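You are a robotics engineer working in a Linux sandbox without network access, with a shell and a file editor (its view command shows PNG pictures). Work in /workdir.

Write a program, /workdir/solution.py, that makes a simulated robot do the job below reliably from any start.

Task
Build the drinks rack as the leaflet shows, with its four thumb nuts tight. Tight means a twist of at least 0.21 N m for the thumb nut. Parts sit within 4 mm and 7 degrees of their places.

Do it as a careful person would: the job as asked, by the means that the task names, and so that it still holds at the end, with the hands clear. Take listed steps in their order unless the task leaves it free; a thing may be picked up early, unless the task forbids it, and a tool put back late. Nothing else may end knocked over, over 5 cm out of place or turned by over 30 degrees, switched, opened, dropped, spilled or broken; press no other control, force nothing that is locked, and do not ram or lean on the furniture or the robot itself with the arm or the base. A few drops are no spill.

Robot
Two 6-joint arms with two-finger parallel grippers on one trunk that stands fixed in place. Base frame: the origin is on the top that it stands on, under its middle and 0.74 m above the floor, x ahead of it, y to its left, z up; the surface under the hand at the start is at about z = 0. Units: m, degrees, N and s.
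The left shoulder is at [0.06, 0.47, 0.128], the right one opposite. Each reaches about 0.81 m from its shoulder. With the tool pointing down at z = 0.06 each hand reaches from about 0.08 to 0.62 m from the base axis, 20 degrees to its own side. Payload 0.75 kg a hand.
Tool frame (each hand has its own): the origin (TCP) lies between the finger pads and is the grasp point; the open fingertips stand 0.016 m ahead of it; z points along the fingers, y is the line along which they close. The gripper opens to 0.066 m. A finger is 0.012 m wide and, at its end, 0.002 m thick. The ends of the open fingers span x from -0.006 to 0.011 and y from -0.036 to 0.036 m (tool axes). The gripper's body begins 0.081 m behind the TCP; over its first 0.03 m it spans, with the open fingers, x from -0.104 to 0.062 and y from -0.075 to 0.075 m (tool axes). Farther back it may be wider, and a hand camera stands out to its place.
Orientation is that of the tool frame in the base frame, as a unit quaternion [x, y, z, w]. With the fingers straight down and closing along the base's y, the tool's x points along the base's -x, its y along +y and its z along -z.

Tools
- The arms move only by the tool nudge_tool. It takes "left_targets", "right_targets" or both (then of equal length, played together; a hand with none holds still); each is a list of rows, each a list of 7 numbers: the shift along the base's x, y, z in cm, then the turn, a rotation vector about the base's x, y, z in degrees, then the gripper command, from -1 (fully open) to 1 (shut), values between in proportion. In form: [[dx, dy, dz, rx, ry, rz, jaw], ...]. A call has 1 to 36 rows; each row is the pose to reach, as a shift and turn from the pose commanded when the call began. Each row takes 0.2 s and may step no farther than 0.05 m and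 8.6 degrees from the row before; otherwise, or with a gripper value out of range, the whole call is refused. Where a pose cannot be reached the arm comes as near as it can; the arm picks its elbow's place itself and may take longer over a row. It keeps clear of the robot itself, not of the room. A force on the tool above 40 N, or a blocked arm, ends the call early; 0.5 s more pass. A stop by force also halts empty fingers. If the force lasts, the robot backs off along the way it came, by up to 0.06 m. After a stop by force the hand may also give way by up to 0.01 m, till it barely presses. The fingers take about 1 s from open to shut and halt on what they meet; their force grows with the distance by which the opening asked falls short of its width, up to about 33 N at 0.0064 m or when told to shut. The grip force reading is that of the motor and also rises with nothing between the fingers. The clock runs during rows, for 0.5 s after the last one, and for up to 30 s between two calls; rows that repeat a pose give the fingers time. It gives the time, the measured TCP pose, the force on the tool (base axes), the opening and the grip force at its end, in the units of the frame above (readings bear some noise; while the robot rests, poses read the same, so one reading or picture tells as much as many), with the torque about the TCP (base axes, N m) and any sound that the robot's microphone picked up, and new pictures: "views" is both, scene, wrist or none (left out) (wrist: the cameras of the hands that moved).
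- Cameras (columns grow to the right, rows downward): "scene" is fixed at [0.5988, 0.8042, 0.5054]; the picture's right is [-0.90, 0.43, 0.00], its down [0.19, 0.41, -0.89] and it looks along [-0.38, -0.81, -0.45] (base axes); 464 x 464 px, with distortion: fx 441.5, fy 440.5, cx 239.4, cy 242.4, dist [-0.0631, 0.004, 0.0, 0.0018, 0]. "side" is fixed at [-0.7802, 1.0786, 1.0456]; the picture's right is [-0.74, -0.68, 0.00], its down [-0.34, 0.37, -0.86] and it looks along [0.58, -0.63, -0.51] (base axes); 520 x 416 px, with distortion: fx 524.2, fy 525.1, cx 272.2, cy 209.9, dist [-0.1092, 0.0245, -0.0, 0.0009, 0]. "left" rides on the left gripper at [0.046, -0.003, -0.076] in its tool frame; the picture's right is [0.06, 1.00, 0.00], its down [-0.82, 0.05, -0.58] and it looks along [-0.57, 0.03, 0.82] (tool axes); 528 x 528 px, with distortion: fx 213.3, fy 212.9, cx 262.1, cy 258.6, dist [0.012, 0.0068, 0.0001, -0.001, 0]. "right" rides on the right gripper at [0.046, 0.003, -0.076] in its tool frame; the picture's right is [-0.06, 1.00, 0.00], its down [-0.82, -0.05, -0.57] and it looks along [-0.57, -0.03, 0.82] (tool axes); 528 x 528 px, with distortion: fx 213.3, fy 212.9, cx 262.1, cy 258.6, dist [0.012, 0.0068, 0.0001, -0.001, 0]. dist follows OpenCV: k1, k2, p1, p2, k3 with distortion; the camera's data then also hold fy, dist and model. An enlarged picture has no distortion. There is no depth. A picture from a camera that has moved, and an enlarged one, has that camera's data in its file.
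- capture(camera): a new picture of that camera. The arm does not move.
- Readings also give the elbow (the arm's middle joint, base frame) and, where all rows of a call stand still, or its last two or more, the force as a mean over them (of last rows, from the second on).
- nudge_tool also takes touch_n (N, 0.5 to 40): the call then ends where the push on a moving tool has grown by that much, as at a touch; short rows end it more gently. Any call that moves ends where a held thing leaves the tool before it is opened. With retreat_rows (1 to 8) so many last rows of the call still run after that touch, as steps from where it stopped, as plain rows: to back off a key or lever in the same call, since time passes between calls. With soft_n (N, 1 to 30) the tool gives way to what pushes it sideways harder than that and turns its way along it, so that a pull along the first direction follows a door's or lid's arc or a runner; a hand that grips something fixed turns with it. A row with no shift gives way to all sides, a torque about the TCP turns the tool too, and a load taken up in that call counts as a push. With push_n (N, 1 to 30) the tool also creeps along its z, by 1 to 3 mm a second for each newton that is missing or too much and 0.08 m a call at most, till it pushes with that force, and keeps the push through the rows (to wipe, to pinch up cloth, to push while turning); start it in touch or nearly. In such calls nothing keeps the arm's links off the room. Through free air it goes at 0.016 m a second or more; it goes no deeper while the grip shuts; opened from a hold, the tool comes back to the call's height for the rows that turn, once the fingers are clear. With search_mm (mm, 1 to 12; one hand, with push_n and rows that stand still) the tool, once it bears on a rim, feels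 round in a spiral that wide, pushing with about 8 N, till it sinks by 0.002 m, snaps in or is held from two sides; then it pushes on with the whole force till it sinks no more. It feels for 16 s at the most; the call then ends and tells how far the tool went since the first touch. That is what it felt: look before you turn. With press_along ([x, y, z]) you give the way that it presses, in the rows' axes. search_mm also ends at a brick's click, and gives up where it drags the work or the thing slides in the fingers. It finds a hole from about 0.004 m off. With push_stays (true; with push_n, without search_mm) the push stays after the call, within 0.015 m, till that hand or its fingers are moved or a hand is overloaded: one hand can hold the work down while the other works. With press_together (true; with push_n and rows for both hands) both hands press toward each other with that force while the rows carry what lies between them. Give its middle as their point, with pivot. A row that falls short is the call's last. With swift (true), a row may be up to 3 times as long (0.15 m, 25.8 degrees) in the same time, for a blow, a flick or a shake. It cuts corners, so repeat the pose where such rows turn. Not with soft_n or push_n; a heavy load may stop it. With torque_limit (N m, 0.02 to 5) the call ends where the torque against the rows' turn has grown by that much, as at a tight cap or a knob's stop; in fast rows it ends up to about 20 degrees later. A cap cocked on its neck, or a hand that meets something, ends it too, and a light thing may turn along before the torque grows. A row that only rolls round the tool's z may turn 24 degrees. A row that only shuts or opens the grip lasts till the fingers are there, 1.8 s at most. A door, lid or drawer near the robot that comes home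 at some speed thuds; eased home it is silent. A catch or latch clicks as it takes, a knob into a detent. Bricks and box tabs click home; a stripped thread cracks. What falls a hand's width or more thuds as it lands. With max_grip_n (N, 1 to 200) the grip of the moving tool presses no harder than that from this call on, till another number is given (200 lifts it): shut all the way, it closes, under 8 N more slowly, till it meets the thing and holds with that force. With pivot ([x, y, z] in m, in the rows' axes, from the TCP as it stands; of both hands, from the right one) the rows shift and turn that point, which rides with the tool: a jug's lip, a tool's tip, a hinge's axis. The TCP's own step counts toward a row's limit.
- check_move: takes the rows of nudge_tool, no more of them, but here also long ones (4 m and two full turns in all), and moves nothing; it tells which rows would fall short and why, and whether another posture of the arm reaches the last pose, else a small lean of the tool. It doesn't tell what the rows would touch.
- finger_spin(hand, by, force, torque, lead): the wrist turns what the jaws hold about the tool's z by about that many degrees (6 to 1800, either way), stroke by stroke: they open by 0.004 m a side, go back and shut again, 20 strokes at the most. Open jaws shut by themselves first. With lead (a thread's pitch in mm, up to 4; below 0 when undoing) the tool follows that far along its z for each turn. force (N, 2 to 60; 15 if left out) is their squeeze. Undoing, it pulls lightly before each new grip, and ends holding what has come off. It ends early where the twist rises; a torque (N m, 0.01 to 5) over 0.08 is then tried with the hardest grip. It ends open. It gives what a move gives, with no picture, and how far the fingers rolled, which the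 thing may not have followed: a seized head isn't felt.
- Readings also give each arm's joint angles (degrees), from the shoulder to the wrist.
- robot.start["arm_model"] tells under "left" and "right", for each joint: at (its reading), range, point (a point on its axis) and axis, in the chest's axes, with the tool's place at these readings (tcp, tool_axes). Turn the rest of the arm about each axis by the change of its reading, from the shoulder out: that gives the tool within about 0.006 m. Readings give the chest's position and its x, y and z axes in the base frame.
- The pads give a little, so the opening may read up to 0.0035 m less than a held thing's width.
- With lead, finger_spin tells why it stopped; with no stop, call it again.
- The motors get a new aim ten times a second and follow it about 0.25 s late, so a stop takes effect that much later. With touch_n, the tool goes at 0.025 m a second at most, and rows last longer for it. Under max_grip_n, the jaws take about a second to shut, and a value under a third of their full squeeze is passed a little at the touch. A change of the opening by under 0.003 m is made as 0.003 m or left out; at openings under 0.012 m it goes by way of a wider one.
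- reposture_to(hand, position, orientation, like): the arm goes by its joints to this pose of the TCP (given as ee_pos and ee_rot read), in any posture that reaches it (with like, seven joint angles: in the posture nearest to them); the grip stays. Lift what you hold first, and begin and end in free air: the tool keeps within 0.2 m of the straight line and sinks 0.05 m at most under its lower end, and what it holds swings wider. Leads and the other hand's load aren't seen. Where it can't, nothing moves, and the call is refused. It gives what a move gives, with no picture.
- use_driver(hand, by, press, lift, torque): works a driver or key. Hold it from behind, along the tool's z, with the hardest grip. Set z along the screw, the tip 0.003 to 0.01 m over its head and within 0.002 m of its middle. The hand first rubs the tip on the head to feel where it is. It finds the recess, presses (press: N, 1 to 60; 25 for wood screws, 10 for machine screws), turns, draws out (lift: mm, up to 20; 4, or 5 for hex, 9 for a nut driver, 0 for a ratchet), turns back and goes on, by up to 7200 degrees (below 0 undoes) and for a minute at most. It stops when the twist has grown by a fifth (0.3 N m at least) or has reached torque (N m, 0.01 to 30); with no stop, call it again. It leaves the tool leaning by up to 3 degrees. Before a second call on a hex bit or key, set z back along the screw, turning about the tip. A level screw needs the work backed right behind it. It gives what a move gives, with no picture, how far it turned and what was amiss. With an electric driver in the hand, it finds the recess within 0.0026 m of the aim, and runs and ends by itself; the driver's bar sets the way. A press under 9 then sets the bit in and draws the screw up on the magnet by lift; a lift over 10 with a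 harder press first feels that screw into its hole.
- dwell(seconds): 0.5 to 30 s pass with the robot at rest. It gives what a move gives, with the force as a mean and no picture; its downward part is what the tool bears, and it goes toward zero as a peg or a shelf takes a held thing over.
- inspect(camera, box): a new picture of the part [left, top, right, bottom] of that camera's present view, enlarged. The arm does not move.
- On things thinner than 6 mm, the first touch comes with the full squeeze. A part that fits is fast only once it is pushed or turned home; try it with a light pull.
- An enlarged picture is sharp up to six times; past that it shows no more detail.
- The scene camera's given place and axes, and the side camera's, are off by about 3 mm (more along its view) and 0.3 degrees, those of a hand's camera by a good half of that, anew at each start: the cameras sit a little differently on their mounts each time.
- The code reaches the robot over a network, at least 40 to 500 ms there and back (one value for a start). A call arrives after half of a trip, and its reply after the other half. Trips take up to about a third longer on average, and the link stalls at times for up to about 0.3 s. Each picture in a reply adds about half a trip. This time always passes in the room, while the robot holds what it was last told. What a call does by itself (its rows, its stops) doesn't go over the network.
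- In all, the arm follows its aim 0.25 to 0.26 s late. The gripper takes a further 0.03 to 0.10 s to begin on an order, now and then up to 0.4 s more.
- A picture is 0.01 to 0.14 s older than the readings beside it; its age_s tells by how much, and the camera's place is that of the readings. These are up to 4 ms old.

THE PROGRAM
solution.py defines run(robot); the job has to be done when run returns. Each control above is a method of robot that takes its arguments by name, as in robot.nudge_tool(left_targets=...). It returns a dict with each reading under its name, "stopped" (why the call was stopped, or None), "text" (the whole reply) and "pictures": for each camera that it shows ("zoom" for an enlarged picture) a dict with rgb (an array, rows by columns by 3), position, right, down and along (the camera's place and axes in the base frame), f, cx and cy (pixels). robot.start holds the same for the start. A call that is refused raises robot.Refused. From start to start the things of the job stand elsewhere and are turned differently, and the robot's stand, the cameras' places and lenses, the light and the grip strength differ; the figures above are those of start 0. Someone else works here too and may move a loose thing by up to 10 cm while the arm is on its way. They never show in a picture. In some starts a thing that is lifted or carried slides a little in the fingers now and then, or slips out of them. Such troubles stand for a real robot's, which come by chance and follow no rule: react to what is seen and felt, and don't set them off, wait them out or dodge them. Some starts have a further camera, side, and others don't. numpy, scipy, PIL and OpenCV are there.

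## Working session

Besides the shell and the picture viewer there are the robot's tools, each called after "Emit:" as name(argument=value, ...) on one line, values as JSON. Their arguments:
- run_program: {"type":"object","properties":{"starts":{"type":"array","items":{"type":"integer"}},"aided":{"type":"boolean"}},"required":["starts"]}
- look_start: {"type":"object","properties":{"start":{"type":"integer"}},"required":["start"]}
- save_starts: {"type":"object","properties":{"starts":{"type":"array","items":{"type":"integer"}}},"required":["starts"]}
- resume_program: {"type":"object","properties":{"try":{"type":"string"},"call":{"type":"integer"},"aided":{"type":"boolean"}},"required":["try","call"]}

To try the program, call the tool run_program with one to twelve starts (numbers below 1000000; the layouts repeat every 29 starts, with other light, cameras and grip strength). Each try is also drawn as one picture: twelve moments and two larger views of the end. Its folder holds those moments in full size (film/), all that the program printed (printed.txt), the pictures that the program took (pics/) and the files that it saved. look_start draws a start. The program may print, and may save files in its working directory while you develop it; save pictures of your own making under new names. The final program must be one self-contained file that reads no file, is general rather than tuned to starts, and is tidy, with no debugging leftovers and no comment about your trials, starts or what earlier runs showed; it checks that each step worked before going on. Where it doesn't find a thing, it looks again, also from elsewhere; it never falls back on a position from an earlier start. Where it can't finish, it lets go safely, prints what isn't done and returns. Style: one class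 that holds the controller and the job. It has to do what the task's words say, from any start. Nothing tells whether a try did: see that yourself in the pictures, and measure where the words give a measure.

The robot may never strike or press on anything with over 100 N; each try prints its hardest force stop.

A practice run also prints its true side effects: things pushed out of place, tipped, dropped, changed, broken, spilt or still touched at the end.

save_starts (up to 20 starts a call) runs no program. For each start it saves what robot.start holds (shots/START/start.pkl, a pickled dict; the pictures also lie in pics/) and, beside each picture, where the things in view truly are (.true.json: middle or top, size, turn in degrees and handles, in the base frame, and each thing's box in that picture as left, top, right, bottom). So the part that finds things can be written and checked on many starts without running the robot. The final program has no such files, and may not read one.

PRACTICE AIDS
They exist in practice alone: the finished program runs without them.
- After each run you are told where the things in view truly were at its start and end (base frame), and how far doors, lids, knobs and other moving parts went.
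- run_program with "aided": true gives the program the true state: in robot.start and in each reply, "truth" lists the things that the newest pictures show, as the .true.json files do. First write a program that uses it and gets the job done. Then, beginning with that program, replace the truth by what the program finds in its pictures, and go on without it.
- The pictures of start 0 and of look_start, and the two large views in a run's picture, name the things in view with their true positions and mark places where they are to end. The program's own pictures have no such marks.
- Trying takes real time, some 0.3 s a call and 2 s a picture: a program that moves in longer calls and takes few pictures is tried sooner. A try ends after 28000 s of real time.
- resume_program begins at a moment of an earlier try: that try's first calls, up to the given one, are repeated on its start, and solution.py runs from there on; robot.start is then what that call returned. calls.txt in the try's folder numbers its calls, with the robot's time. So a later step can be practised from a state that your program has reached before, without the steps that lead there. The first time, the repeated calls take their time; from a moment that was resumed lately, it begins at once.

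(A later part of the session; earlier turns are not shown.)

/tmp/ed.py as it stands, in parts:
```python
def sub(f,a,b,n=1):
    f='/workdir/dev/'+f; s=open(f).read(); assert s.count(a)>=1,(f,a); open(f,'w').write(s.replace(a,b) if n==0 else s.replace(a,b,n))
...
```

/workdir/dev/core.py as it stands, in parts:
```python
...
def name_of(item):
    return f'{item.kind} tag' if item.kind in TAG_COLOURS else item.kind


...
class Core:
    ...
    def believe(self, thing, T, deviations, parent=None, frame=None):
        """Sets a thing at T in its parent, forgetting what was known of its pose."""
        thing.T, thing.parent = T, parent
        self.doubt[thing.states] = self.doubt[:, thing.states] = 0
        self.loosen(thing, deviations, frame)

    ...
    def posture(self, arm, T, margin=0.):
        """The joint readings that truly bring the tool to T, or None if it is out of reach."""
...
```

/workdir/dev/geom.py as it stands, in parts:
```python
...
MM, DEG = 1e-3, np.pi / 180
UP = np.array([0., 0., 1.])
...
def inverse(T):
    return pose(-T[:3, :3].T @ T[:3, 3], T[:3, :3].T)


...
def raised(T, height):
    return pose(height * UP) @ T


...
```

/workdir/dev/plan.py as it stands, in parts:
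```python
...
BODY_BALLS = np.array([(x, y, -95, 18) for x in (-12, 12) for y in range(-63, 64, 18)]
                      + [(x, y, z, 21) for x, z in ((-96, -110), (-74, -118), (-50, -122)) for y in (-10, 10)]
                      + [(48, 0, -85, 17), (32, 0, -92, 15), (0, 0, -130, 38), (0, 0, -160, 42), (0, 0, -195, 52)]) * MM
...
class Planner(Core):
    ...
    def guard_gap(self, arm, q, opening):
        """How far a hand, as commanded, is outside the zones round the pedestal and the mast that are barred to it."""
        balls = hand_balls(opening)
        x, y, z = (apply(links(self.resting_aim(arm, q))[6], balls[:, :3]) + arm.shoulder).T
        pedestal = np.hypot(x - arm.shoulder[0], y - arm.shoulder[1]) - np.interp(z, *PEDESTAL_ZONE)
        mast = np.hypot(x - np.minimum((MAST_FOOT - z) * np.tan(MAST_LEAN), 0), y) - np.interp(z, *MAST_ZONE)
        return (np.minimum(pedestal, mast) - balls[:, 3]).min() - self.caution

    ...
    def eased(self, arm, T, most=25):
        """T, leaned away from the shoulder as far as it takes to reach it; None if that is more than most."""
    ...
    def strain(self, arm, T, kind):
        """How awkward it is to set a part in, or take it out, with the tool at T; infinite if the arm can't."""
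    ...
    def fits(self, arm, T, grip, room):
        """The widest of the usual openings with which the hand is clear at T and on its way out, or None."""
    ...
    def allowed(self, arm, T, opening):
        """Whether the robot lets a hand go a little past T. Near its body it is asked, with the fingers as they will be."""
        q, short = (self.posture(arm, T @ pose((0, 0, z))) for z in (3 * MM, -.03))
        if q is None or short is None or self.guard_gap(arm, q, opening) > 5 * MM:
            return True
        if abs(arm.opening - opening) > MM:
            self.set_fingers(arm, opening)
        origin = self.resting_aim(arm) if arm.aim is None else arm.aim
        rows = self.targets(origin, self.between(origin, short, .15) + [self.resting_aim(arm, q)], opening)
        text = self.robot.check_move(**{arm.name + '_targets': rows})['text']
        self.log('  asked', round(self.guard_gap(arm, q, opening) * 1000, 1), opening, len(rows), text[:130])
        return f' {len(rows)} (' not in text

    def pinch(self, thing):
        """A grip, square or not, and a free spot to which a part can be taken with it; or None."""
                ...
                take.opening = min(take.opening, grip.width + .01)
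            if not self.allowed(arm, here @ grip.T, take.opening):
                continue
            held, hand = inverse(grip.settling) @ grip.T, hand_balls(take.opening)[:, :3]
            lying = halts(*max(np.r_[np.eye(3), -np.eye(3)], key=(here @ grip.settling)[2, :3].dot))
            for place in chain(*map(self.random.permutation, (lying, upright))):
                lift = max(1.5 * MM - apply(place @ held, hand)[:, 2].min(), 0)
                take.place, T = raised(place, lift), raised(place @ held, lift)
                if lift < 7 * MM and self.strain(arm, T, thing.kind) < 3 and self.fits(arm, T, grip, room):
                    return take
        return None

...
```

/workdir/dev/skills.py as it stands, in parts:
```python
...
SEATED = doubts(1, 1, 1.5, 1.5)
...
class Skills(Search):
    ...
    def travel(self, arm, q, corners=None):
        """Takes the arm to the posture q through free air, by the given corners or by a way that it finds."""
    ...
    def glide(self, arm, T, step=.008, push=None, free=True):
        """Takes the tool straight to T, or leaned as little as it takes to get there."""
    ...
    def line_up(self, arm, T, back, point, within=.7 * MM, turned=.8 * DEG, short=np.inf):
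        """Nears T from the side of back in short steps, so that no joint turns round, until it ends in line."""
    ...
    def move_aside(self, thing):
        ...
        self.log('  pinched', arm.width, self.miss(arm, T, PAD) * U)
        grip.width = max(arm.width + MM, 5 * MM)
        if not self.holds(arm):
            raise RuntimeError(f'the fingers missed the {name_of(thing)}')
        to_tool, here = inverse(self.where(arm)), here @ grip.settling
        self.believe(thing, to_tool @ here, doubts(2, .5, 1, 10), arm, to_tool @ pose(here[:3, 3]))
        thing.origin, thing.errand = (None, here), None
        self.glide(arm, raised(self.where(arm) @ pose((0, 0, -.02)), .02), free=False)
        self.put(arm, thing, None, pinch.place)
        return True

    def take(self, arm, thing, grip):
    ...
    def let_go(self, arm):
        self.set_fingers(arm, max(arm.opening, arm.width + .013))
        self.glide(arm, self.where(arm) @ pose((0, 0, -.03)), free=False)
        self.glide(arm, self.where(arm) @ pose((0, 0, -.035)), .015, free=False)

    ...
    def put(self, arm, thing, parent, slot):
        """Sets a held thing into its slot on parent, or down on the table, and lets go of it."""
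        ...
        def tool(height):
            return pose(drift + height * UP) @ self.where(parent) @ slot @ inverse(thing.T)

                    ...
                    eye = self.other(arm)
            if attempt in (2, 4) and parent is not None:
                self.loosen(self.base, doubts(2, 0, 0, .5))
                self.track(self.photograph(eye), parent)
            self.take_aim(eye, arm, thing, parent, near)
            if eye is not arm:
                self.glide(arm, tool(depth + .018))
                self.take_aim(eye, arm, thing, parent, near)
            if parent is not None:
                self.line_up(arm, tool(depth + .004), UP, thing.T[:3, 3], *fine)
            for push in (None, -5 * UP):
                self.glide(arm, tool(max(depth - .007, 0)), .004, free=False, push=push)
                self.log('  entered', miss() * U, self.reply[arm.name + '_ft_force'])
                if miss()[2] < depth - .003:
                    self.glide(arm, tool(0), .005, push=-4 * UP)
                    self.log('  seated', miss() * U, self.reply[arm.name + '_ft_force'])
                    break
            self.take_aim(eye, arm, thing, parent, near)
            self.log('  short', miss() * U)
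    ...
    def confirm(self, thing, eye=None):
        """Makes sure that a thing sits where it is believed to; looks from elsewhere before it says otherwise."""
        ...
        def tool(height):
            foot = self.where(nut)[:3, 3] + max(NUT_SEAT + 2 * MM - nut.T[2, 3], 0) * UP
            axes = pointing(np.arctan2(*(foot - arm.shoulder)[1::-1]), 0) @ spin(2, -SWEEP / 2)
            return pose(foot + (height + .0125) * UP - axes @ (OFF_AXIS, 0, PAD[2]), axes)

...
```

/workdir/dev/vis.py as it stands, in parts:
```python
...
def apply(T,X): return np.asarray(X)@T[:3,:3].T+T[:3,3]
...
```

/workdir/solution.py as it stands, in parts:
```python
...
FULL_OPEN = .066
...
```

```bash
cd /workdir/dev; python3 - <<'E'
from ed import sub
sub('skills.py','''        self.put(arm, thing, None, pinch.place)
        return True
''','''        T = pinch.place @ inverse(thing.T)
        self.travel(arm, self.posture(arm, self.eased(arm, raised(T, .04))))
        # Held by an end, the part may droop; the table levels it again.
        for height in (.012, MM):
            self.glide(arm, raised(T, height), .005, free=False)
        self.believe(thing, pinch.place, SEATED)
        self.let_go(arm)
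        self.confirm(thing)
        return True
''')
sub('skills.py','''            if parent is not None:
                self.line_up(arm, tool(depth + .004), UP, thing.T[:3, 3], *fine)
''','''            if (apply(tool(0), BODY_BALLS[:, :3])[:, 2] < BODY_BALLS[:, 3]).any():
                raise RuntimeError(f'the {name_of(thing)} has turned in the fingers')
            if parent is not None:
                self.line_up(arm, tool(depth + .004), UP, thing.T[:3, 3], *fine)
''')
sub('plan.py','''        """Whether the robot lets a hand go a little past T. Near its body it is asked, with the fingers as they will be."""
''','''        """Whether the robot lets a hand go a little past T; near its body it is asked, with the fingers set."""
''')
E
cd ..; python3 dev/build.py debug tmp/tail_pinch.py; for s in 6 238 35; do echo == $s; awk '/asked|PINCH/{f=1} f' runs/084_start$s/out.txt | grep -v "pic[0-9]" | cut -c1-210 | head -24; done
```

```text
== 6
  96.8 #48   asked -13.5 0.021599999999988455 6 left hand would fall short: row 6 (row 6: the arm would meet the robot's body; short by 0.007 m and 0.0 degrees; no clear posture 
  96.8 #49   asked -15.9 0.021599999999988455 6 left hand would fall short: row 6 (row 6: the arm would meet the robot's body; short by 0.014 m and 0.0 degrees; no clear posture 
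  96.8 #50   asked -14.8 0.021599999999988455 5 every row is in reach
  96.8 #50 PINCH yellow left 48 0.012 13.9 [0.11 0.03 0.  ] [  0.02 -10.71  23.04] 0.021599999999988455
 109.9 #54   TRUTH yellow est-true [ 3.08 -1.31  0.05] yaw -0.1 tilt 0.2 0
 112.5 #56   TRUTH yellow est-true [ 3.36 -1.52 -0.02] yaw -0.1 tilt 0.3 0
 116.8 #59   lined up [ 0.11 -0.34  0.68 -0.01  0.11 -0.35]
 119.8 #61   REPLY left None ["left hand out of reach, approached as far as the arm can: row 3 (row 3: the arm would meet the robot's body; short by 0.005 m and 0.0 degrees)"]
 121.7 #62   before [ 3.82 -1.55  2.8   0.14  0.12  0.23]
 124.0 #63   pinched 0.0111 [ 3.63 -1.32  2.8   0.08  0.25  0.04]
 129.0 #66   REPLY left stopped in row 5 (left hand): the held thing left the tool; the commanded pose is now the measured one []
 131.0 #67 TROUBLE the yellow tag slipped out of the fingers
 144.4 #73   tumbled yellow 1 0.025 [ 79.94 313.37  31.55] [-0.99  0.09  0.11]
 157.0 #76   tumbled yellow 2 0.07 [ 72.85 314.94  17.65] [ 0.1  -0.12 -0.99]
 157.0 #77 FOUND yellow [ 72.52 317.23  16.19] [ 0.05  0.05 -1.  ]
 157.0 #77   TRUTH yellow est-true [ 1.52 -0.77  1.19] yaw -1.5 tilt 175.9 0
 161.5 #79   letter -2.475524475524475
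 161.5 #79   merits [0.  0.5]
 161.5 #79 EXAMINED yellow [ 72.69 317.37  15.8 ] [-0.05 -0.05  1.  ]
 161.5 #79   TRUTH yellow est-true [ 1.69 -0.63  0.8 ] yaw -1.9 tilt 4.1 0
== 238
  75.3 #47   asked -11.2 0.021599999999988455 6 every row is in reach
  75.3 #47 PINCH yellow left 35 0.012 11.0 [ 0.17 -0.03  0.  ] [  0.   -14.24  15.  ] 0.021599999999988455
  86.2 #51   TRUTH yellow est-true [ 2.62 -0.64 -0.17] yaw -0.1 tilt 1.1 0
  87.9 #52   REPLY left None ["left hand out of reach, approached as far as the arm can: row 5 (row 5: the arm would meet the robot's body; short by 0.003 m and 0.0 degrees)"]
  89.4 #54   TRUTH yellow est-true [ 2.98 -0.84 -0.25] yaw -0.1 tilt 1.1 0
  92.2 #57   lined up [-0.27 -0.1   0.2  -0.2   0.11  0.08]
  94.3 #59   REPLY left None ["left hand out of reach, approached as far as the arm can: row 2 (row 2: the arm would meet the robot's body; short by 0.005 m and 0.0 degrees)"]
  95.9 #60   before [ 2.47 -2.83  3.64 -0.22  0.04 -0.31]
  98.0 #61   pinched 0.011 [ 2.07 -2.22  3.65 -0.15  0.14 -0.2 ]
 110.1 #66   TRUTH yellow est-true [-0.92 -4.05 -0.07] yaw -1.0 tilt 12.6 11
 110.1 #66   in hand [  1.91   0.14   3.06   0.71 -12.71  -1.74]
 113.0 #67   entered [ 6.47 -0.09  2.43 -0.45  0.49  0.9 ] [0.6, 8.1, 0.5]
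 114.2 #68   REPLY left None ["left hand out of reach, approached as far as the arm can: row 3 (row 3: the arm would meet the robot's body; short by 0.007 m and 1.0 degrees)", 'the left forearm leant on somethi
 115.7 #69   seated [ 7.62  0.83  0.68 -0.27  0.38  0.86] [0.6, -2.1, 1.5]
 115.7 #70   TRUTH yellow est-true [-0.68 -3.78  0.86] yaw -0.5 tilt 1.3 1
 115.7 #70   in hand [  2.37   0.18   2.16   0.58 -13.52  -1.64]
 115.7 #70   short [ 8.05 -0.98  1.87 -0.77  1.06  0.76]
 118.7 #72   REPLY left None ["left hand out of reach, approached as far as the arm can: row 1 (row 1: the arm would meet the robot's body; short by 0.008 m and 1.0 degrees)"]
 121.0 #74   REPLY left None ["left hand out of reach, approached as far as the arm can: row 1 (row 1: the arm would meet the robot's body; short by 0.012 m and 1.0 degrees)"]
 137.3 #79   TRUTH yellow est-true [-9.14 -3.09  2.05] yaw 0.8 tilt 1.9 0
 137.3 #79   placed [ 0.49  0.71  2.05 -0.8   1.72  1.01]
== 35
  86.3 #48   asked -12.4 0.02159999999998851 7 left hand would fall short: row 6, 7 (row 6: joint 6 at its end (1 is at the shoulder); short by 0.006 m and 31.0 degrees; no clea
  86.3 #49   asked -12.0 0.021599999999988455 6 every row is in reach
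  86.3 #49 PINCH yellow left 35 0.012 12.3 [0.08 0.06 0.  ] [ -0.   -14.24  15.  ] 0.021599999999988455
  98.8 #53   TRUTH yellow est-true [ 4.87 -0.27  0.05] yaw -0.1 tilt 0.6 0
 101.0 #54   REPLY left None ["left hand out of reach, approached as far as the arm can: row 5 (row 5: the arm would meet the robot's body; short by 0.005 m and 0.0 degrees)"]
 102.7 #56   TRUTH yellow est-true [ 5.29 -0.77  0.08] yaw -0.1 tilt 0.8 0
 106.5 #59   lined up [-0.13  0.87  0.07 -0.15 -0.21 -0.27]
 109.0 #61   REPLY left None ["left hand out of reach, approached as far as the arm can: row 2 (row 2: the arm would meet the robot's body; short by 0.006 m and 0.0 degrees)"]
 110.8 #62   before [ 3.47 -2.5   7.11 -0.16 -0.21 -0.27]
 113.0 #63   pinched 0.0111 [ 2.85 -2.68  6.8  -0.22  0.07 -0.36]
 120.2 #67   TRUTH yellow est-true [ 0.29 -2.13  0.94] yaw -0.7 tilt 10.4 9
 120.2 #67   in hand [ -0.55   0.02   6.34   1.05 -10.24  -2.23]
 123.3 #68   entered [ 0.39 -0.87  3.83 -0.23 -0.12 -0.46] [-0.8, -0.1, 1.4]
 124.8 #69   seated [ 0.16 -0.69  1.53 -0.23 -0.3  -0.68] [-0.9, 0.8, 10.0]
 124.8 #70   TRUTH yellow est-true [ 0.89 -1.98  1.88] yaw -0.1 tilt 0.7 1
 124.8 #70   in hand [ -0.36   0.1    5.97   0.79 -10.89  -2.25]
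 124.8 #70   short [-0.99 -0.85  1.88  0.47 -0.48 -0.84]
 136.5 #75   TRUTH yellow est-true [ 1.96 -1.08 -0.38] yaw -0.1 tilt 0.6 0
 136.5 #75   placed [-0.    0.09 -0.38  0.11  0.6  -0.87]
```

```bash
cd /workdir; grep "leant" runs/084_start238/out.txt | cut -c1-500; echo; grep -l "leant" runs/0[5-8]*/out.txt; grep -h "leant" runs/0[5-8]*/out.txt | cut -c1-400 | head -20; cat dev/devlog.py | head -90
```

```text
 114.2 #68   REPLY left None ["left hand out of reach, approached as far as the arm can: row 3 (row 3: the arm would meet the robot's body; short by 0.007 m and 1.0 degrees)", 'the left forearm leant on something, up to 6 N']

runs/084_start238/out.txt
 114.2 #68   REPLY left None ["left hand out of reach, approached as far as the arm can: row 3 (row 3: the arm would meet the robot's body; short by 0.007 m and 1.0 degrees)", 'the left forearm leant on something, up to 6 N']
"""Development logging mix-in."""
from job import *
import pickle,time,os
from PIL import Image
np.set_printoptions(precision=2,suppress=True,linewidth=200)
U=np.array([1000]*3+[1/DEG]*3)
def draw(view,*edges):
    im=(255*(view.rgb/255.)**.7).astype(np.uint8).copy()
    for e in edges:
        for k,u in enumerate(getattr(e,'at',e.pixels)):
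            ok=hasattr(e,'found') and e.found[k]
            cv2.circle(im,tuple(np.round(u*16).astype(int).tolist()),14,(0,255,0) if ok else (255,0,0),-1,cv2.LINE_AA,4)
    return im
class Log:
    out=None; npic=0; save_fits=True
    def say(s,*a):
        if s.out is None: s.out=open('out.txt','w',buffering=1)
        print(f"{s.reply['time_s']:6.1f} #{getattr(s.robot,'calls',0)}",*a,file=s.out)
    def log(s,what,*a):
        if what=='picture': a[0].rgb=a[1]['rgb']
        elif what=='measure':
            view,thing,fit=a
            if not hasattr(view,'n'): s.npic+=1; view.n=s.npic; view.edges=[]
            view.edges.append(fit.edge)
            if fit.count>=12:
                s.say(f'  pic{view.n}',view.arm.name,thing.kind,f'score {fit.score:.2f} n {fit.count} surprise {fit.surprise:.1f}',fit.step*U,'' if fit.good else 'REJECT')
            if s.save_fits: Image.fromarray(draw(view,*view.edges)).save(f'fit{view.n:03d}.jpg',quality=88)
        elif what=='reply':
            arm,r=a
            extra=[l for l in r['text'].split('\n') if l and not l.startswith(('time_s','left_','right_','chest','left joints','right joints','stopped in','head pan')) and 'joints allow' not in l]
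            if r['stopped'] or extra: s.say('  REPLY',arm.name,r['stopped'],extra)
            th=s.held(arm) if hasattr(s,'held') else None
            if th is not None and getattr(s,'spying',0):
                tr=[t for t in s.robot.r.inspect(camera=arm.name,box=[100,20,428,348]).get('truth',[]) if th.kind in t['name']]; s.robot.calls+=1
                T=s.where(arm); c=apply(s.where(th),(th.shape.low+th.shape.high)/2)
                if tr:
                    t=min(tr,key=lambda t:np.linalg.norm(np.array(t['centre'])-c)); s.say('     true in hand',apply(inverse(T),t['centre'])*1000,'tilt',t['tilt'],'w',arm.width,'z',round(t['centre'][2]*1000))
        elif what=='check':
            th=a[0]; T=s.where(th); c=apply(T,(th.shape.low+th.shape.high)/2)
            tr=[t for t in getattr(s.robot,'truth',[]) if th.kind in t['name']]
            if tr:
                t=min(tr,key=lambda t:np.linalg.norm(np.array(t['centre'])-c))
                s.say('  TRUTH',th.kind,'est-true',(c-t['centre'])*1000,'yaw',round((np.degrees(np.arctan2(T[1,0],T[0,0]))-t['yaw']+45)%90-45,1),'tilt',round(np.degrees(np.arccos(min(1,T[2,2]))),1),t.get('tilt'))
        elif what=='step': s.save()
        elif what.startswith('TROUBLE') and not isinstance(a[0],RuntimeError): s.say(what,'ODD',repr(a[0]),''.join(__import__('traceback').format_exception(a[0])))
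        elif what=='trail':
            arm,q,d=a
            if getattr(s,'verbose',0): s.say('  trail',arm.name,untwist(links(arm.q)[6]@inverse(links(q)[6]),links(q)[6][:3,3])*U,d,arm.trail[:,1]/DEG)
        else: s.say(what,*a)

class Spy:
    """Passes calls on to the robot and keeps the newest truth."""
    def __init__(s,robot): s.r=robot; s.start=robot.start; s.Refused=robot.Refused; s.truth=robot.start.get('truth',[]); s.calls=0
    def __getattr__(s,name):
        f=getattr(s.r,name)
        def call(**k):
            r=f(**k); s.calls+=1
            if name=='inspect' and 'truth' in r: s.truth=r['truth']
            return r
        return call
def _save(s):
    n=s.robot.calls+getattr(s,'offset',0); s.say('SAVED',n)
    pickle.dump({k:v for k,v in vars(s).items() if k not in('robot','out','grips','troubles')}|{'reply':{k:v for k,v in s.reply.items() if k!='pictures'}},open(f'state{n}.pkl','wb'))
def _load(s,path):
    vars(s).update(pickle.load(open(path,'rb'))); vars(s).setdefault('caution',0); vars(s).setdefault('deck_home',None); s.offset=int(path.split('state')[-1][:-4])
    if len(s.steps)==20:
        s.steps.insert(9,Record(kind='check',parent=s.base,slot=np.eye(4),thing=None,done=s.steps[9].done)); s.steps.append(Record(kind='check',parent=s.deck,slot=np.eye(4),thing=None,done=False))
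    if len(s.steps)==22: s.steps.insert(15,Record(kind='second round',parent=s.deck,slot=np.eye(4),thing=None,done=s.steps[15].done))
    for st in s.steps: vars(st).setdefault('tries',0)
    for a in s.arms: vars(a).setdefault('casts',[])
    for t in s.everything:
        t.shape=SHAPES[t.kind]; vars(t).setdefault('errand',None); vars(t).setdefault('fallen',False)
        if t.last is not None and t.last.ndim==1: t.last=pose(t.last)
Log.save=_save; Log.restore=_load
def resumed(cls,robot,path):
    s=cls.__new__(cls); s.robot=Spy(robot); s.restore(path); s.troubles=(RuntimeError,robot.Refused); s.grips={k:grips_for(k) for k in DEPTH}
    return s
def _peek(s,point,name,half=22):
    p=s.robot.start['pictures'].get('scene') or s.robot.capture(camera='scene')['pictures']['scene']
    u=apply(inverse(s.camera_pose(p)),point); u=u[:2]/u[2]; u=u*(1-.063*(u@u))*p['f']+[p['cx'],p['cy']]
    x,y=np.clip(u,half,463-half).astype(int).tolist()
    Image.fromarray(s.robot.inspect(camera='scene',box=[x-half,y-half,x+half,y+half])['pictures']['zoom']['rgb']).save(name+'.png')
Log.peek=_peek
```

```bash
cd /workdir/dev; grep -n "mast" shapes.py; python3 - <<'E'
from ed import sub
sub('plan.py','''                if lift < 7 * MM and self.strain(arm, T, thing.kind) < 3 and self.fits(arm, T, grip, room):
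''','''                if (lift < 7 * MM and self.strain(arm, T, thing.kind) < 3
                        and self.guard_gap(arm, self.posture(arm, T), FULL_OPEN) > .04 and self.fits(arm, T, grip, room)):
''')
E
cd ..; python3 dev/build.py final; awk 'length>120' solution.py
```

```text
92:    mast=shape(disc(0, 0, 40, 0, 800, 'unknown', 8)),
                        and self.guard_gap(arm, self.posture(arm, T), FULL_OPEN) > .04 and self.fits(arm, T, grip, room)):
```

```bash
cd /workdir/dev; python3 - <<'E'
from ed import sub
sub('plan.py','''                if (lift < 7 * MM and self.strain(arm, T, thing.kind) < 3
                        and self.guard_gap(arm, self.posture(arm, T), FULL_OPEN) > .04 and self.fits(arm, T, grip, room)):
''','''                if (lift < 7 * MM and self.strain(arm, T, thing.kind) < 3 and self.fits(arm, T, grip, room)
                        and self.guard_gap(arm, self.posture(arm, T), FULL_OPEN) > .04):
''')
E
cd ..; python3 dev/build.py debug tmp/tail_pinch.py
```

```text
(no output)
```

Emit:
run_program(starts=[267,122,238,64,93,34], aided=true)

```text
start 267: the program ran to its end; ended at 154 s after 73 calls; force stops 0; side effects: none; picture: runs/085_start267/film.png
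truly, at the start (base frame, m): upper deck middle [0.394, 0.258, 0.015], turned 5.0 degrees; rack post middle [0.445, -0.303, 0.091], turned -90.0 degrees; bay divider middle [0.245, -0.312, 0.033], turned -90.0 degrees; rack post middle [0.445, -0.361, 0.091], turned -90.0 degrees; bay divider middle [0.245, -0.364, 0.033], turned -90.0 degrees; rack post middle [0.445, -0.419, 0.091], turned -90.0 degrees; bay divider middle [0.245, -0.416, 0.033], turned -90.0 degrees; rack post middle [0.445, -0.477, 0.091], turned -90.0 degrees; bay divider middle [0.245, -0.468, 0.033], turned -90.0 degrees; red bay tag middle [0.174, 0.041, 0.015], turned -33.0 degrees; orange bay tag middle [0.023, -0.262, 0.015], turned -31.0 degrees; yellow bay tag middle [0.055, 0.353, 0.015], turned -31.0 degrees; green bay tag middle [0.124, -0.106, 0.015], turned 133.0 degrees; blue bay tag middle [0.182, -0.232, 0.015], turned -138.0 degrees; purple bay tag middle [0.201, -0.08, 0.015], turned 58.0 degrees; drinks sign middle [0.355, -0.39, 0.038], turned -90.0 degrees
truly, at the end (base frame, m): upper deck middle [0.394, 0.258, 0.015], turned 5.0 degrees; rack post middle [0.445, -0.303, 0.091], turned -90.0 degrees; bay divider middle [0.245, -0.312, 0.033], turned -90.0 degrees; rack post middle [0.445, -0.361, 0.091], turned -90.0 degrees; bay divider middle [0.245, -0.364, 0.033], turned -90.0 degrees; rack post middle [0.445, -0.419, 0.091], turned -90.0 degrees; bay divider middle [0.245, -0.416, 0.033], turned -90.0 degrees; rack post middle [0.445, -0.477, 0.091], turned -90.0 degrees; bay divider middle [0.245, -0.468, 0.033], turned -90.0 degrees; red bay tag middle [0.174, 0.041, 0.015], turned -33.0 degrees; orange bay tag middle [0.023, -0.262, 0.015], turned -31.0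 degrees; yellow bay tag middle [0.111, 0.001, 0.015], turned -30.0 degrees; green bay tag middle [0.124, -0.106, 0.015], turned 133.0 degrees; blue bay tag middle [0.182, -0.232, 0.015], turned -138.0 degrees; purple bay tag middle [0.201, -0.08, 0.015], turned 58.0 degrees; drinks sign middle [0.355, -0.39, 0.038], turned -90.0 degrees
yellow r 117.7 caution 0
aside True
yellow r 472.5 caution 0.003

start 122: the program ran to its end; ended at 136 s after 74 calls; force stops 0; side effects: none; picture: runs/085_start122/film.png
truly, at the start (base frame, m): upper deck middle [0.394, 0.258, 0.015], turned 5.0 degrees; rack post middle [0.445, -0.303, 0.091], turned -90.0 degrees; bay divider middle [0.245, -0.312, 0.033], turned -90.0 degrees; rack post middle [0.445, -0.361, 0.091], turned -90.0 degrees; bay divider middle [0.245, -0.364, 0.033], turned -90.0 degrees; rack post middle [0.445, -0.419, 0.091], turned -90.0 degrees; bay divider middle [0.245, -0.416, 0.033], turned -90.0 degrees; rack post middle [0.445, -0.477, 0.091], turned -90.0 degrees; bay divider middle [0.245, -0.468, 0.033], turned -90.0 degrees; red bay tag middle [0.174, 0.041, 0.015], turned -33.0 degrees; orange bay tag middle [0.023, -0.262, 0.015], turned -31.0 degrees; yellow bay tag middle [0.055, 0.353, 0.015], turned -31.0 degrees; green bay tag middle [0.124, -0.106, 0.015], turned 133.0 degrees; blue bay tag middle [0.182, -0.232, 0.015], turned -138.0 degrees; purple bay tag middle [0.201, -0.08, 0.015], turned 58.0 degrees; drinks sign middle [0.355, -0.39, 0.038], turned -90.0 degrees
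truly, at the end (base frame, m): upper deck middle [0.394, 0.258, 0.015], turned 5.0 degrees; rack post middle [0.445, -0.303, 0.091], turned -90.0 degrees; bay divider middle [0.245, -0.312, 0.033], turned -90.0 degrees; rack post middle [0.445, -0.361, 0.091], turned -90.0 degrees; bay divider middle [0.245, -0.364, 0.033], turned -90.0 degrees; rack post middle [0.445, -0.419, 0.091], turned -90.0 degrees; bay divider middle [0.245, -0.416, 0.033], turned -90.0 degrees; rack post middle [0.445, -0.477, 0.091], turned -90.0 degrees; bay divider middle [0.245, -0.468, 0.033], turned -90.0 degrees; red bay tag middle [0.174, 0.041, 0.015], turned -33.0 degrees; orange bay tag middle [0.023, -0.262, 0.015], turned -31.0 degrees; yellow bay tag middle [0.112, 0.001, 0.015], turned 2.0 degrees; green bay tag middle [0.124, -0.106, 0.015], turned 133.0 degrees; blue bay tag middle [0.182, -0.232, 0.015], turned -138.0 degrees; purple bay tag middle [0.201, -0.08, 0.015], turned 58.0 degrees; drinks sign middle [0.355, -0.39, 0.038], turned -90.0 degrees
yellow r 117.3 caution 0
aside True
yellow r 472.3 caution 0.006

start 238: the program ran to its end; ended at 124 s after 71 calls; force stops 0; side effects: none; picture: runs/085_start238/film.png
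truly, at the start (base frame, m): upper deck middle [0.394, 0.258, 0.015], turned 5.0 degrees; rack post middle [0.445, -0.303, 0.091], turned -90.0 degrees; bay divider middle [0.245, -0.312, 0.033], turned -90.0 degrees; rack post middle [0.445, -0.361, 0.091], turned -90.0 degrees; bay divider middle [0.245, -0.364, 0.033], turned -90.0 degrees; rack post middle [0.445, -0.419, 0.091], turned -90.0 degrees; bay divider middle [0.245, -0.416, 0.033], turned -90.0 degrees; rack post middle [0.445, -0.477, 0.091], turned -90.0 degrees; bay divider middle [0.245, -0.468, 0.033], turned -90.0 degrees; red bay tag middle [0.174, 0.041, 0.015], turned -33.0 degrees; orange bay tag middle [0.023, -0.262, 0.015], turned -31.0 degrees; yellow bay tag middle [0.055, 0.353, 0.015], turned -31.0 degrees; green bay tag middle [0.124, -0.106, 0.015], turned 133.0 degrees; blue bay tag middle [0.182, -0.232, 0.015], turned -138.0 degrees; purple bay tag middle [0.201, -0.08, 0.015], turned 58.0 degrees; drinks sign middle [0.355, -0.39, 0.038], turned -90.0 degrees
truly, at the end (base frame, m): upper deck middle [0.394, 0.258, 0.015], turned 5.0 degrees; rack post middle [0.445, -0.303, 0.091], turned -90.0 degrees; bay divider middle [0.245, -0.312, 0.033], turned -90.0 degrees; rack post middle [0.445, -0.361, 0.091], turned -90.0 degrees; bay divider middle [0.245, -0.364, 0.033], turned -90.0 degrees; rack post middle [0.445, -0.419, 0.091], turned -90.0 degrees; bay divider middle [0.245, -0.416, 0.033], turned -90.0 degrees; rack post middle [0.445, -0.477, 0.091], turned -90.0 degrees; bay divider middle [0.245, -0.468, 0.033], turned -90.0 degrees; red bay tag middle [0.174, 0.041, 0.015], turned -33.0 degrees; orange bay tag middle [0.023, -0.262, 0.015], turned -31.0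 degrees; yellow bay tag middle [0.17, 0.091, 0.015], turned -33.0 degrees; green bay tag middle [0.124, -0.106, 0.015], turned 133.0 degrees; blue bay tag middle [0.182, -0.232, 0.015], turned -138.0 degrees; purple bay tag middle [0.201, -0.08, 0.015], turned 58.0 degrees; drinks sign middle [0.355, -0.39, 0.038], turned -90.0 degrees
yellow r 118.3 caution 0
aside True
yellow r 395.7 caution 0.006

start 64: the program ran to its end; ended at 127 s after 75 calls; force stops 0; side effects: none; picture: runs/085_start64/film.png
truly, at the start (base frame, m): upper deck middle [0.394, 0.258, 0.015], turned 5.0 degrees; rack post middle [0.445, -0.303, 0.091], turned -90.0 degrees; bay divider middle [0.245, -0.312, 0.033], turned -90.0 degrees; rack post middle [0.445, -0.361, 0.091], turned -90.0 degrees; bay divider middle [0.245, -0.364, 0.033], turned -90.0 degrees; rack post middle [0.445, -0.419, 0.091], turned -90.0 degrees; bay divider middle [0.245, -0.416, 0.033], turned -90.0 degrees; rack post middle [0.445, -0.477, 0.091], turned -90.0 degrees; bay divider middle [0.245, -0.468, 0.033], turned -90.0 degrees; red bay tag middle [0.174, 0.041, 0.015], turned -33.0 degrees; orange bay tag middle [0.023, -0.262, 0.015], turned -31.0 degrees; yellow bay tag middle [0.055, 0.353, 0.015], turned -31.0 degrees; green bay tag middle [0.124, -0.106, 0.015], turned 133.0 degrees; blue bay tag middle [0.182, -0.232, 0.015], turned -138.0 degrees; purple bay tag middle [0.201, -0.08, 0.015], turned 58.0 degrees; drinks sign middle [0.355, -0.39, 0.038], turned -90.0 degrees
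truly, at the end (base frame, m): upper deck middle [0.394, 0.258, 0.015], turned 5.0 degrees; rack post middle [0.445, -0.303, 0.091], turned -90.0 degrees; bay divider middle [0.245, -0.312, 0.033], turned -90.0 degrees; rack post middle [0.445, -0.361, 0.091], turned -90.0 degrees; bay divider middle [0.245, -0.364, 0.033], turned -90.0 degrees; rack post middle [0.445, -0.419, 0.091], turned -90.0 degrees; bay divider middle [0.245, -0.416, 0.033], turned -90.0 degrees; rack post middle [0.445, -0.477, 0.091], turned -90.0 degrees; bay divider middle [0.245, -0.468, 0.033], turned -90.0 degrees; red bay tag middle [0.174, 0.041, 0.015], turned -33.0 degrees; orange bay tag middle [0.023, -0.262, 0.015], turned -31.0 degrees; yellow bay tag middle [0.084, 0.062, 0.015], turned 31.0 degrees; green bay tag middle [0.124, -0.106, 0.015], turned 133.0 degrees; blue bay tag middle [0.182, -0.232, 0.015], turned -138.0 degrees; purple bay tag middle [0.201, -0.08, 0.015], turned 58.0 degrees; drinks sign middle [0.355, -0.39, 0.038], turned -90.0 degrees
yellow r 117.6 caution 0
aside True
yellow r 410.3 caution 0.003

start 93: the program ran to its end; ended at 132 s after 75 calls; force stops 0; side effects: none; picture: runs/085_start93/film.png
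truly, at the start (base frame, m): upper deck middle [0.394, 0.258, 0.015], turned 5.0 degrees; rack post middle [0.445, -0.303, 0.091], turned -90.0 degrees; bay divider middle [0.245, -0.312, 0.033], turned -90.0 degrees; rack post middle [0.445, -0.361, 0.091], turned -90.0 degrees; bay divider middle [0.245, -0.364, 0.033], turned -90.0 degrees; rack post middle [0.445, -0.419, 0.091], turned -90.0 degrees; bay divider middle [0.245, -0.416, 0.033], turned -90.0 degrees; rack post middle [0.445, -0.477, 0.091], turned -90.0 degrees; bay divider middle [0.245, -0.468, 0.033], turned -90.0 degrees; red bay tag middle [0.174, 0.041, 0.015], turned -33.0 degrees; orange bay tag middle [0.023, -0.262, 0.015], turned -31.0 degrees; yellow bay tag middle [0.055, 0.353, 0.015], turned -31.0 degrees; green bay tag middle [0.124, -0.106, 0.015], turned 133.0 degrees; blue bay tag middle [0.182, -0.232, 0.015], turned -138.0 degrees; purple bay tag middle [0.201, -0.08, 0.015], turned 58.0 degrees; drinks sign middle [0.355, -0.39, 0.038], turned -90.0 degrees
truly, at the end (base frame, m): upper deck middle [0.394, 0.258, 0.015], turned 5.0 degrees; rack post middle [0.445, -0.303, 0.091], turned -90.0 degrees; bay divider middle [0.245, -0.312, 0.033], turned -90.0 degrees; rack post middle [0.445, -0.361, 0.091], turned -90.0 degrees; bay divider middle [0.245, -0.364, 0.033], turned -90.0 degrees; rack post middle [0.445, -0.419, 0.091], turned -90.0 degrees; bay divider middle [0.245, -0.416, 0.033], turned -90.0 degrees; rack post middle [0.445, -0.477, 0.091], turned -90.0 degrees; bay divider middle [0.245, -0.468, 0.033], turned -90.0 degrees; red bay tag middle [0.174, 0.041, 0.015], turned -33.0 degrees; orange bay tag middle [0.023, -0.262, 0.015], turned -31.0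 degrees; yellow bay tag middle [0.141, -0.06, 0.015], turned 2.0 degrees; green bay tag middle [0.124, -0.106, 0.015], turned 133.0 degrees; blue bay tag middle [0.182, -0.232, 0.015], turned -138.0 degrees; purple bay tag middle [0.201, -0.08, 0.015], turned 58.0 degrees; drinks sign middle [0.355, -0.39, 0.038], turned -90.0 degrees
yellow r 116.9 caution 0
aside True
yellow r 417.8 caution 0.006

start 34: the program ran to its end; ended at 126 s after 68 calls; force stops 0; side effects: none; picture: runs/085_start34/film.png
truly, at the start (base frame, m): upper deck middle [0.343, 0.265, 0.015], turned -3.0 degrees; rack post middle [0.495, -0.253, 0.091], turned -90.0 degrees; bay divider middle [0.295, -0.262, 0.033], turned -90.0 degrees; rack post middle [0.495, -0.311, 0.091], turned -90.0 degrees; bay divider middle [0.295, -0.314, 0.033], turned -90.0 degrees; rack post middle [0.495, -0.369, 0.091], turned -90.0 degrees; bay divider middle [0.295, -0.366, 0.033], turned -90.0 degrees; rack post middle [0.495, -0.427, 0.091], turned -90.0 degrees; bay divider middle [0.295, -0.418, 0.033], turned -90.0 degrees; red bay tag middle [0.13, -0.367, 0.015], turned 141.0 degrees; orange bay tag middle [0.129, -0.119, 0.015], turned -174.0 degrees; yellow bay tag middle [0.182, -0.012, 0.015], turned -79.0 degrees; green bay tag middle [0.495, 0.018, 0.015], turned 72.0 degrees; blue bay tag middle [0.203, -0.066, 0.015], turned -97.0 degrees; purple bay tag middle [0.471, -0.049, 0.015], turned -130.0 degrees; drinks sign middle [0.405, -0.34, 0.038], turned -90.0 degrees
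truly, at the end (base frame, m): upper deck middle [0.343, 0.265, 0.015], turned -3.0 degrees; rack post middle [0.495, -0.253, 0.091], turned -90.0 degrees; bay divider middle [0.295, -0.262, 0.033], turned -90.0 degrees; rack post middle [0.495, -0.311, 0.091], turned -90.0 degrees; bay divider middle [0.295, -0.314, 0.033], turned -90.0 degrees; rack post middle [0.495, -0.369, 0.091], turned -90.0 degrees; bay divider middle [0.295, -0.366, 0.033], turned -90.0 degrees; rack post middle [0.495, -0.427, 0.091], turned -90.0 degrees; bay divider middle [0.295, -0.418, 0.033], turned -90.0 degrees; red bay tag middle [0.229, 0.002, 0.015], turned 111.0 degrees; orange bay tag middle [0.129, -0.119, 0.015], turned -174.0 degrees; yellow bay tag middle [0.182, -0.012, 0.015], turned -79.0 degrees; green bay tag middle [0.495, 0.018, 0.015], turned 72.0 degrees; blue bay tag middle [0.203, -0.066, 0.015], turned -97.0 degrees; purple bay tag middle [0.471, -0.049, 0.015], turned -130.0 degrees; drinks sign middle [0.405, -0.34, 0.038], turned -90.0 degrees
red r 120.4 caution 0
aside True
red r 499.7 caution 0
```

```bash
cd /workdir; grep -h "leant\|TROUBLE" runs/085_*/out.txt | cut -c1-300; rm -rf tmp/dev_085; cp -r dev tmp/dev_085; python3 dev/build.py final; python3 dev/lint.py solution.py | grep -v "np.log\|U, _\|U @"; awk 'length>120' solution.py; wc solution.py; cp solution.py tmp/final_086.py; python3 -c "import solution"; sed -n 1,60p solution.py; grep -n "log\b\|LOG\|open(" solution.py
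```

```text
unread attrs []
  2437  16666 135116 solution.py
"""Builds the two-tier drinks rack of the leaflet and tightens its four thumb nuts.

The arms' readings are off by some millimetres and degrees, so the hands' cameras guide them: the edges of
the parts' shapes are matched to enlarged pictures, and one Kalman filter keeps the poses of all parts together
with the errors of each arm. Every part is found, gripped, measured in the fingers, lined up, set in and looked at
again before the next step begins. A part that has been moved or has fallen is looked for anew.
"""

from contextlib import suppress
from functools import cache
from heapq import heappop, heappush
from itertools import chain, islice, product, takewhile, zip_longest
from types import SimpleNamespace as Record

import cv2
import numpy as np
from scipy.spatial import ConvexHull
from scipy.spatial.distance import cdist
from scipy.spatial.transform import Rotation

MM, DEG = 1e-3, np.pi / 180
UP = np.array([0., 0., 1.])


# ---------------------------------------------------------------- poses

def unit(vectors):
    return vectors / (np.linalg.norm(vectors, axis=-1, keepdims=True) + 1e-12)


def turn(vector):
    return cv2.Rodrigues(np.asarray(vector, float))[0]


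def turn_of(matrix):
    return Rotation.from_matrix(matrix[:3, :3]).as_rotvec()


def pose(place=(0, 0, 0), axes=None):
    T = np.eye(4)
    T[:3, 3] = place
    if axes is not None:
        T[:3, :3] = axes
    return T


def spin(axis, angle):
    """Rotation matrix about the x, y or z axis (0, 1, 2)."""
    R, i, j = np.eye(3), (axis + 1) % 3, (axis + 2) % 3
    R[i, i] = R[j, j] = np.cos(angle)
    R[j, i] = np.sin(angle)
    R[i, j] = -R[j, i]
    return R


def inverse(T):
    return pose(-T[:3, :3].T @ T[:3, 3], T[:3, :3].T)


def apply(T, points):
311:    before, after, _ = np.log(colour.reshape(3, -1, 3) + 8)
346:    image = np.log(cv2.GaussianBlur(view.image, (0, 0), .7 * stride + .3)[::stride, ::stride]) @ CONTRAST
616:    return np.log(np.asarray(colours, np.float32) + 8) @ CONTRAST
1367:        tints = np.log(cv2.GaussianBlur(view.image, (0, 0), .6)) @ CONTRAST
1409:        light = np.log(view.image.mean(2))
1577:    def in_the_open(self, thing):
1589:        shown = self.in_the_open(thing) and self.seen(arm, self.where(arm), thing) > .3
1597:            fit.good = fit.score > .62 and fit.count > 25 and cover > .45 and self.in_the_open(thing)
1796:            if eye is not None and self.in_the_open(thing):
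```

```bash
cd /workdir; cmp solution.py tmp/final_086.py && echo same; tail -5 solution.py; ls runs | tail -3
```

```text
same
        print('Not done: ' + ', '.join(left) + '.' if left else 'The rack is built.')


def run(robot):
    RackBuilder(robot).build()
085_start64
085_start93
dry
```

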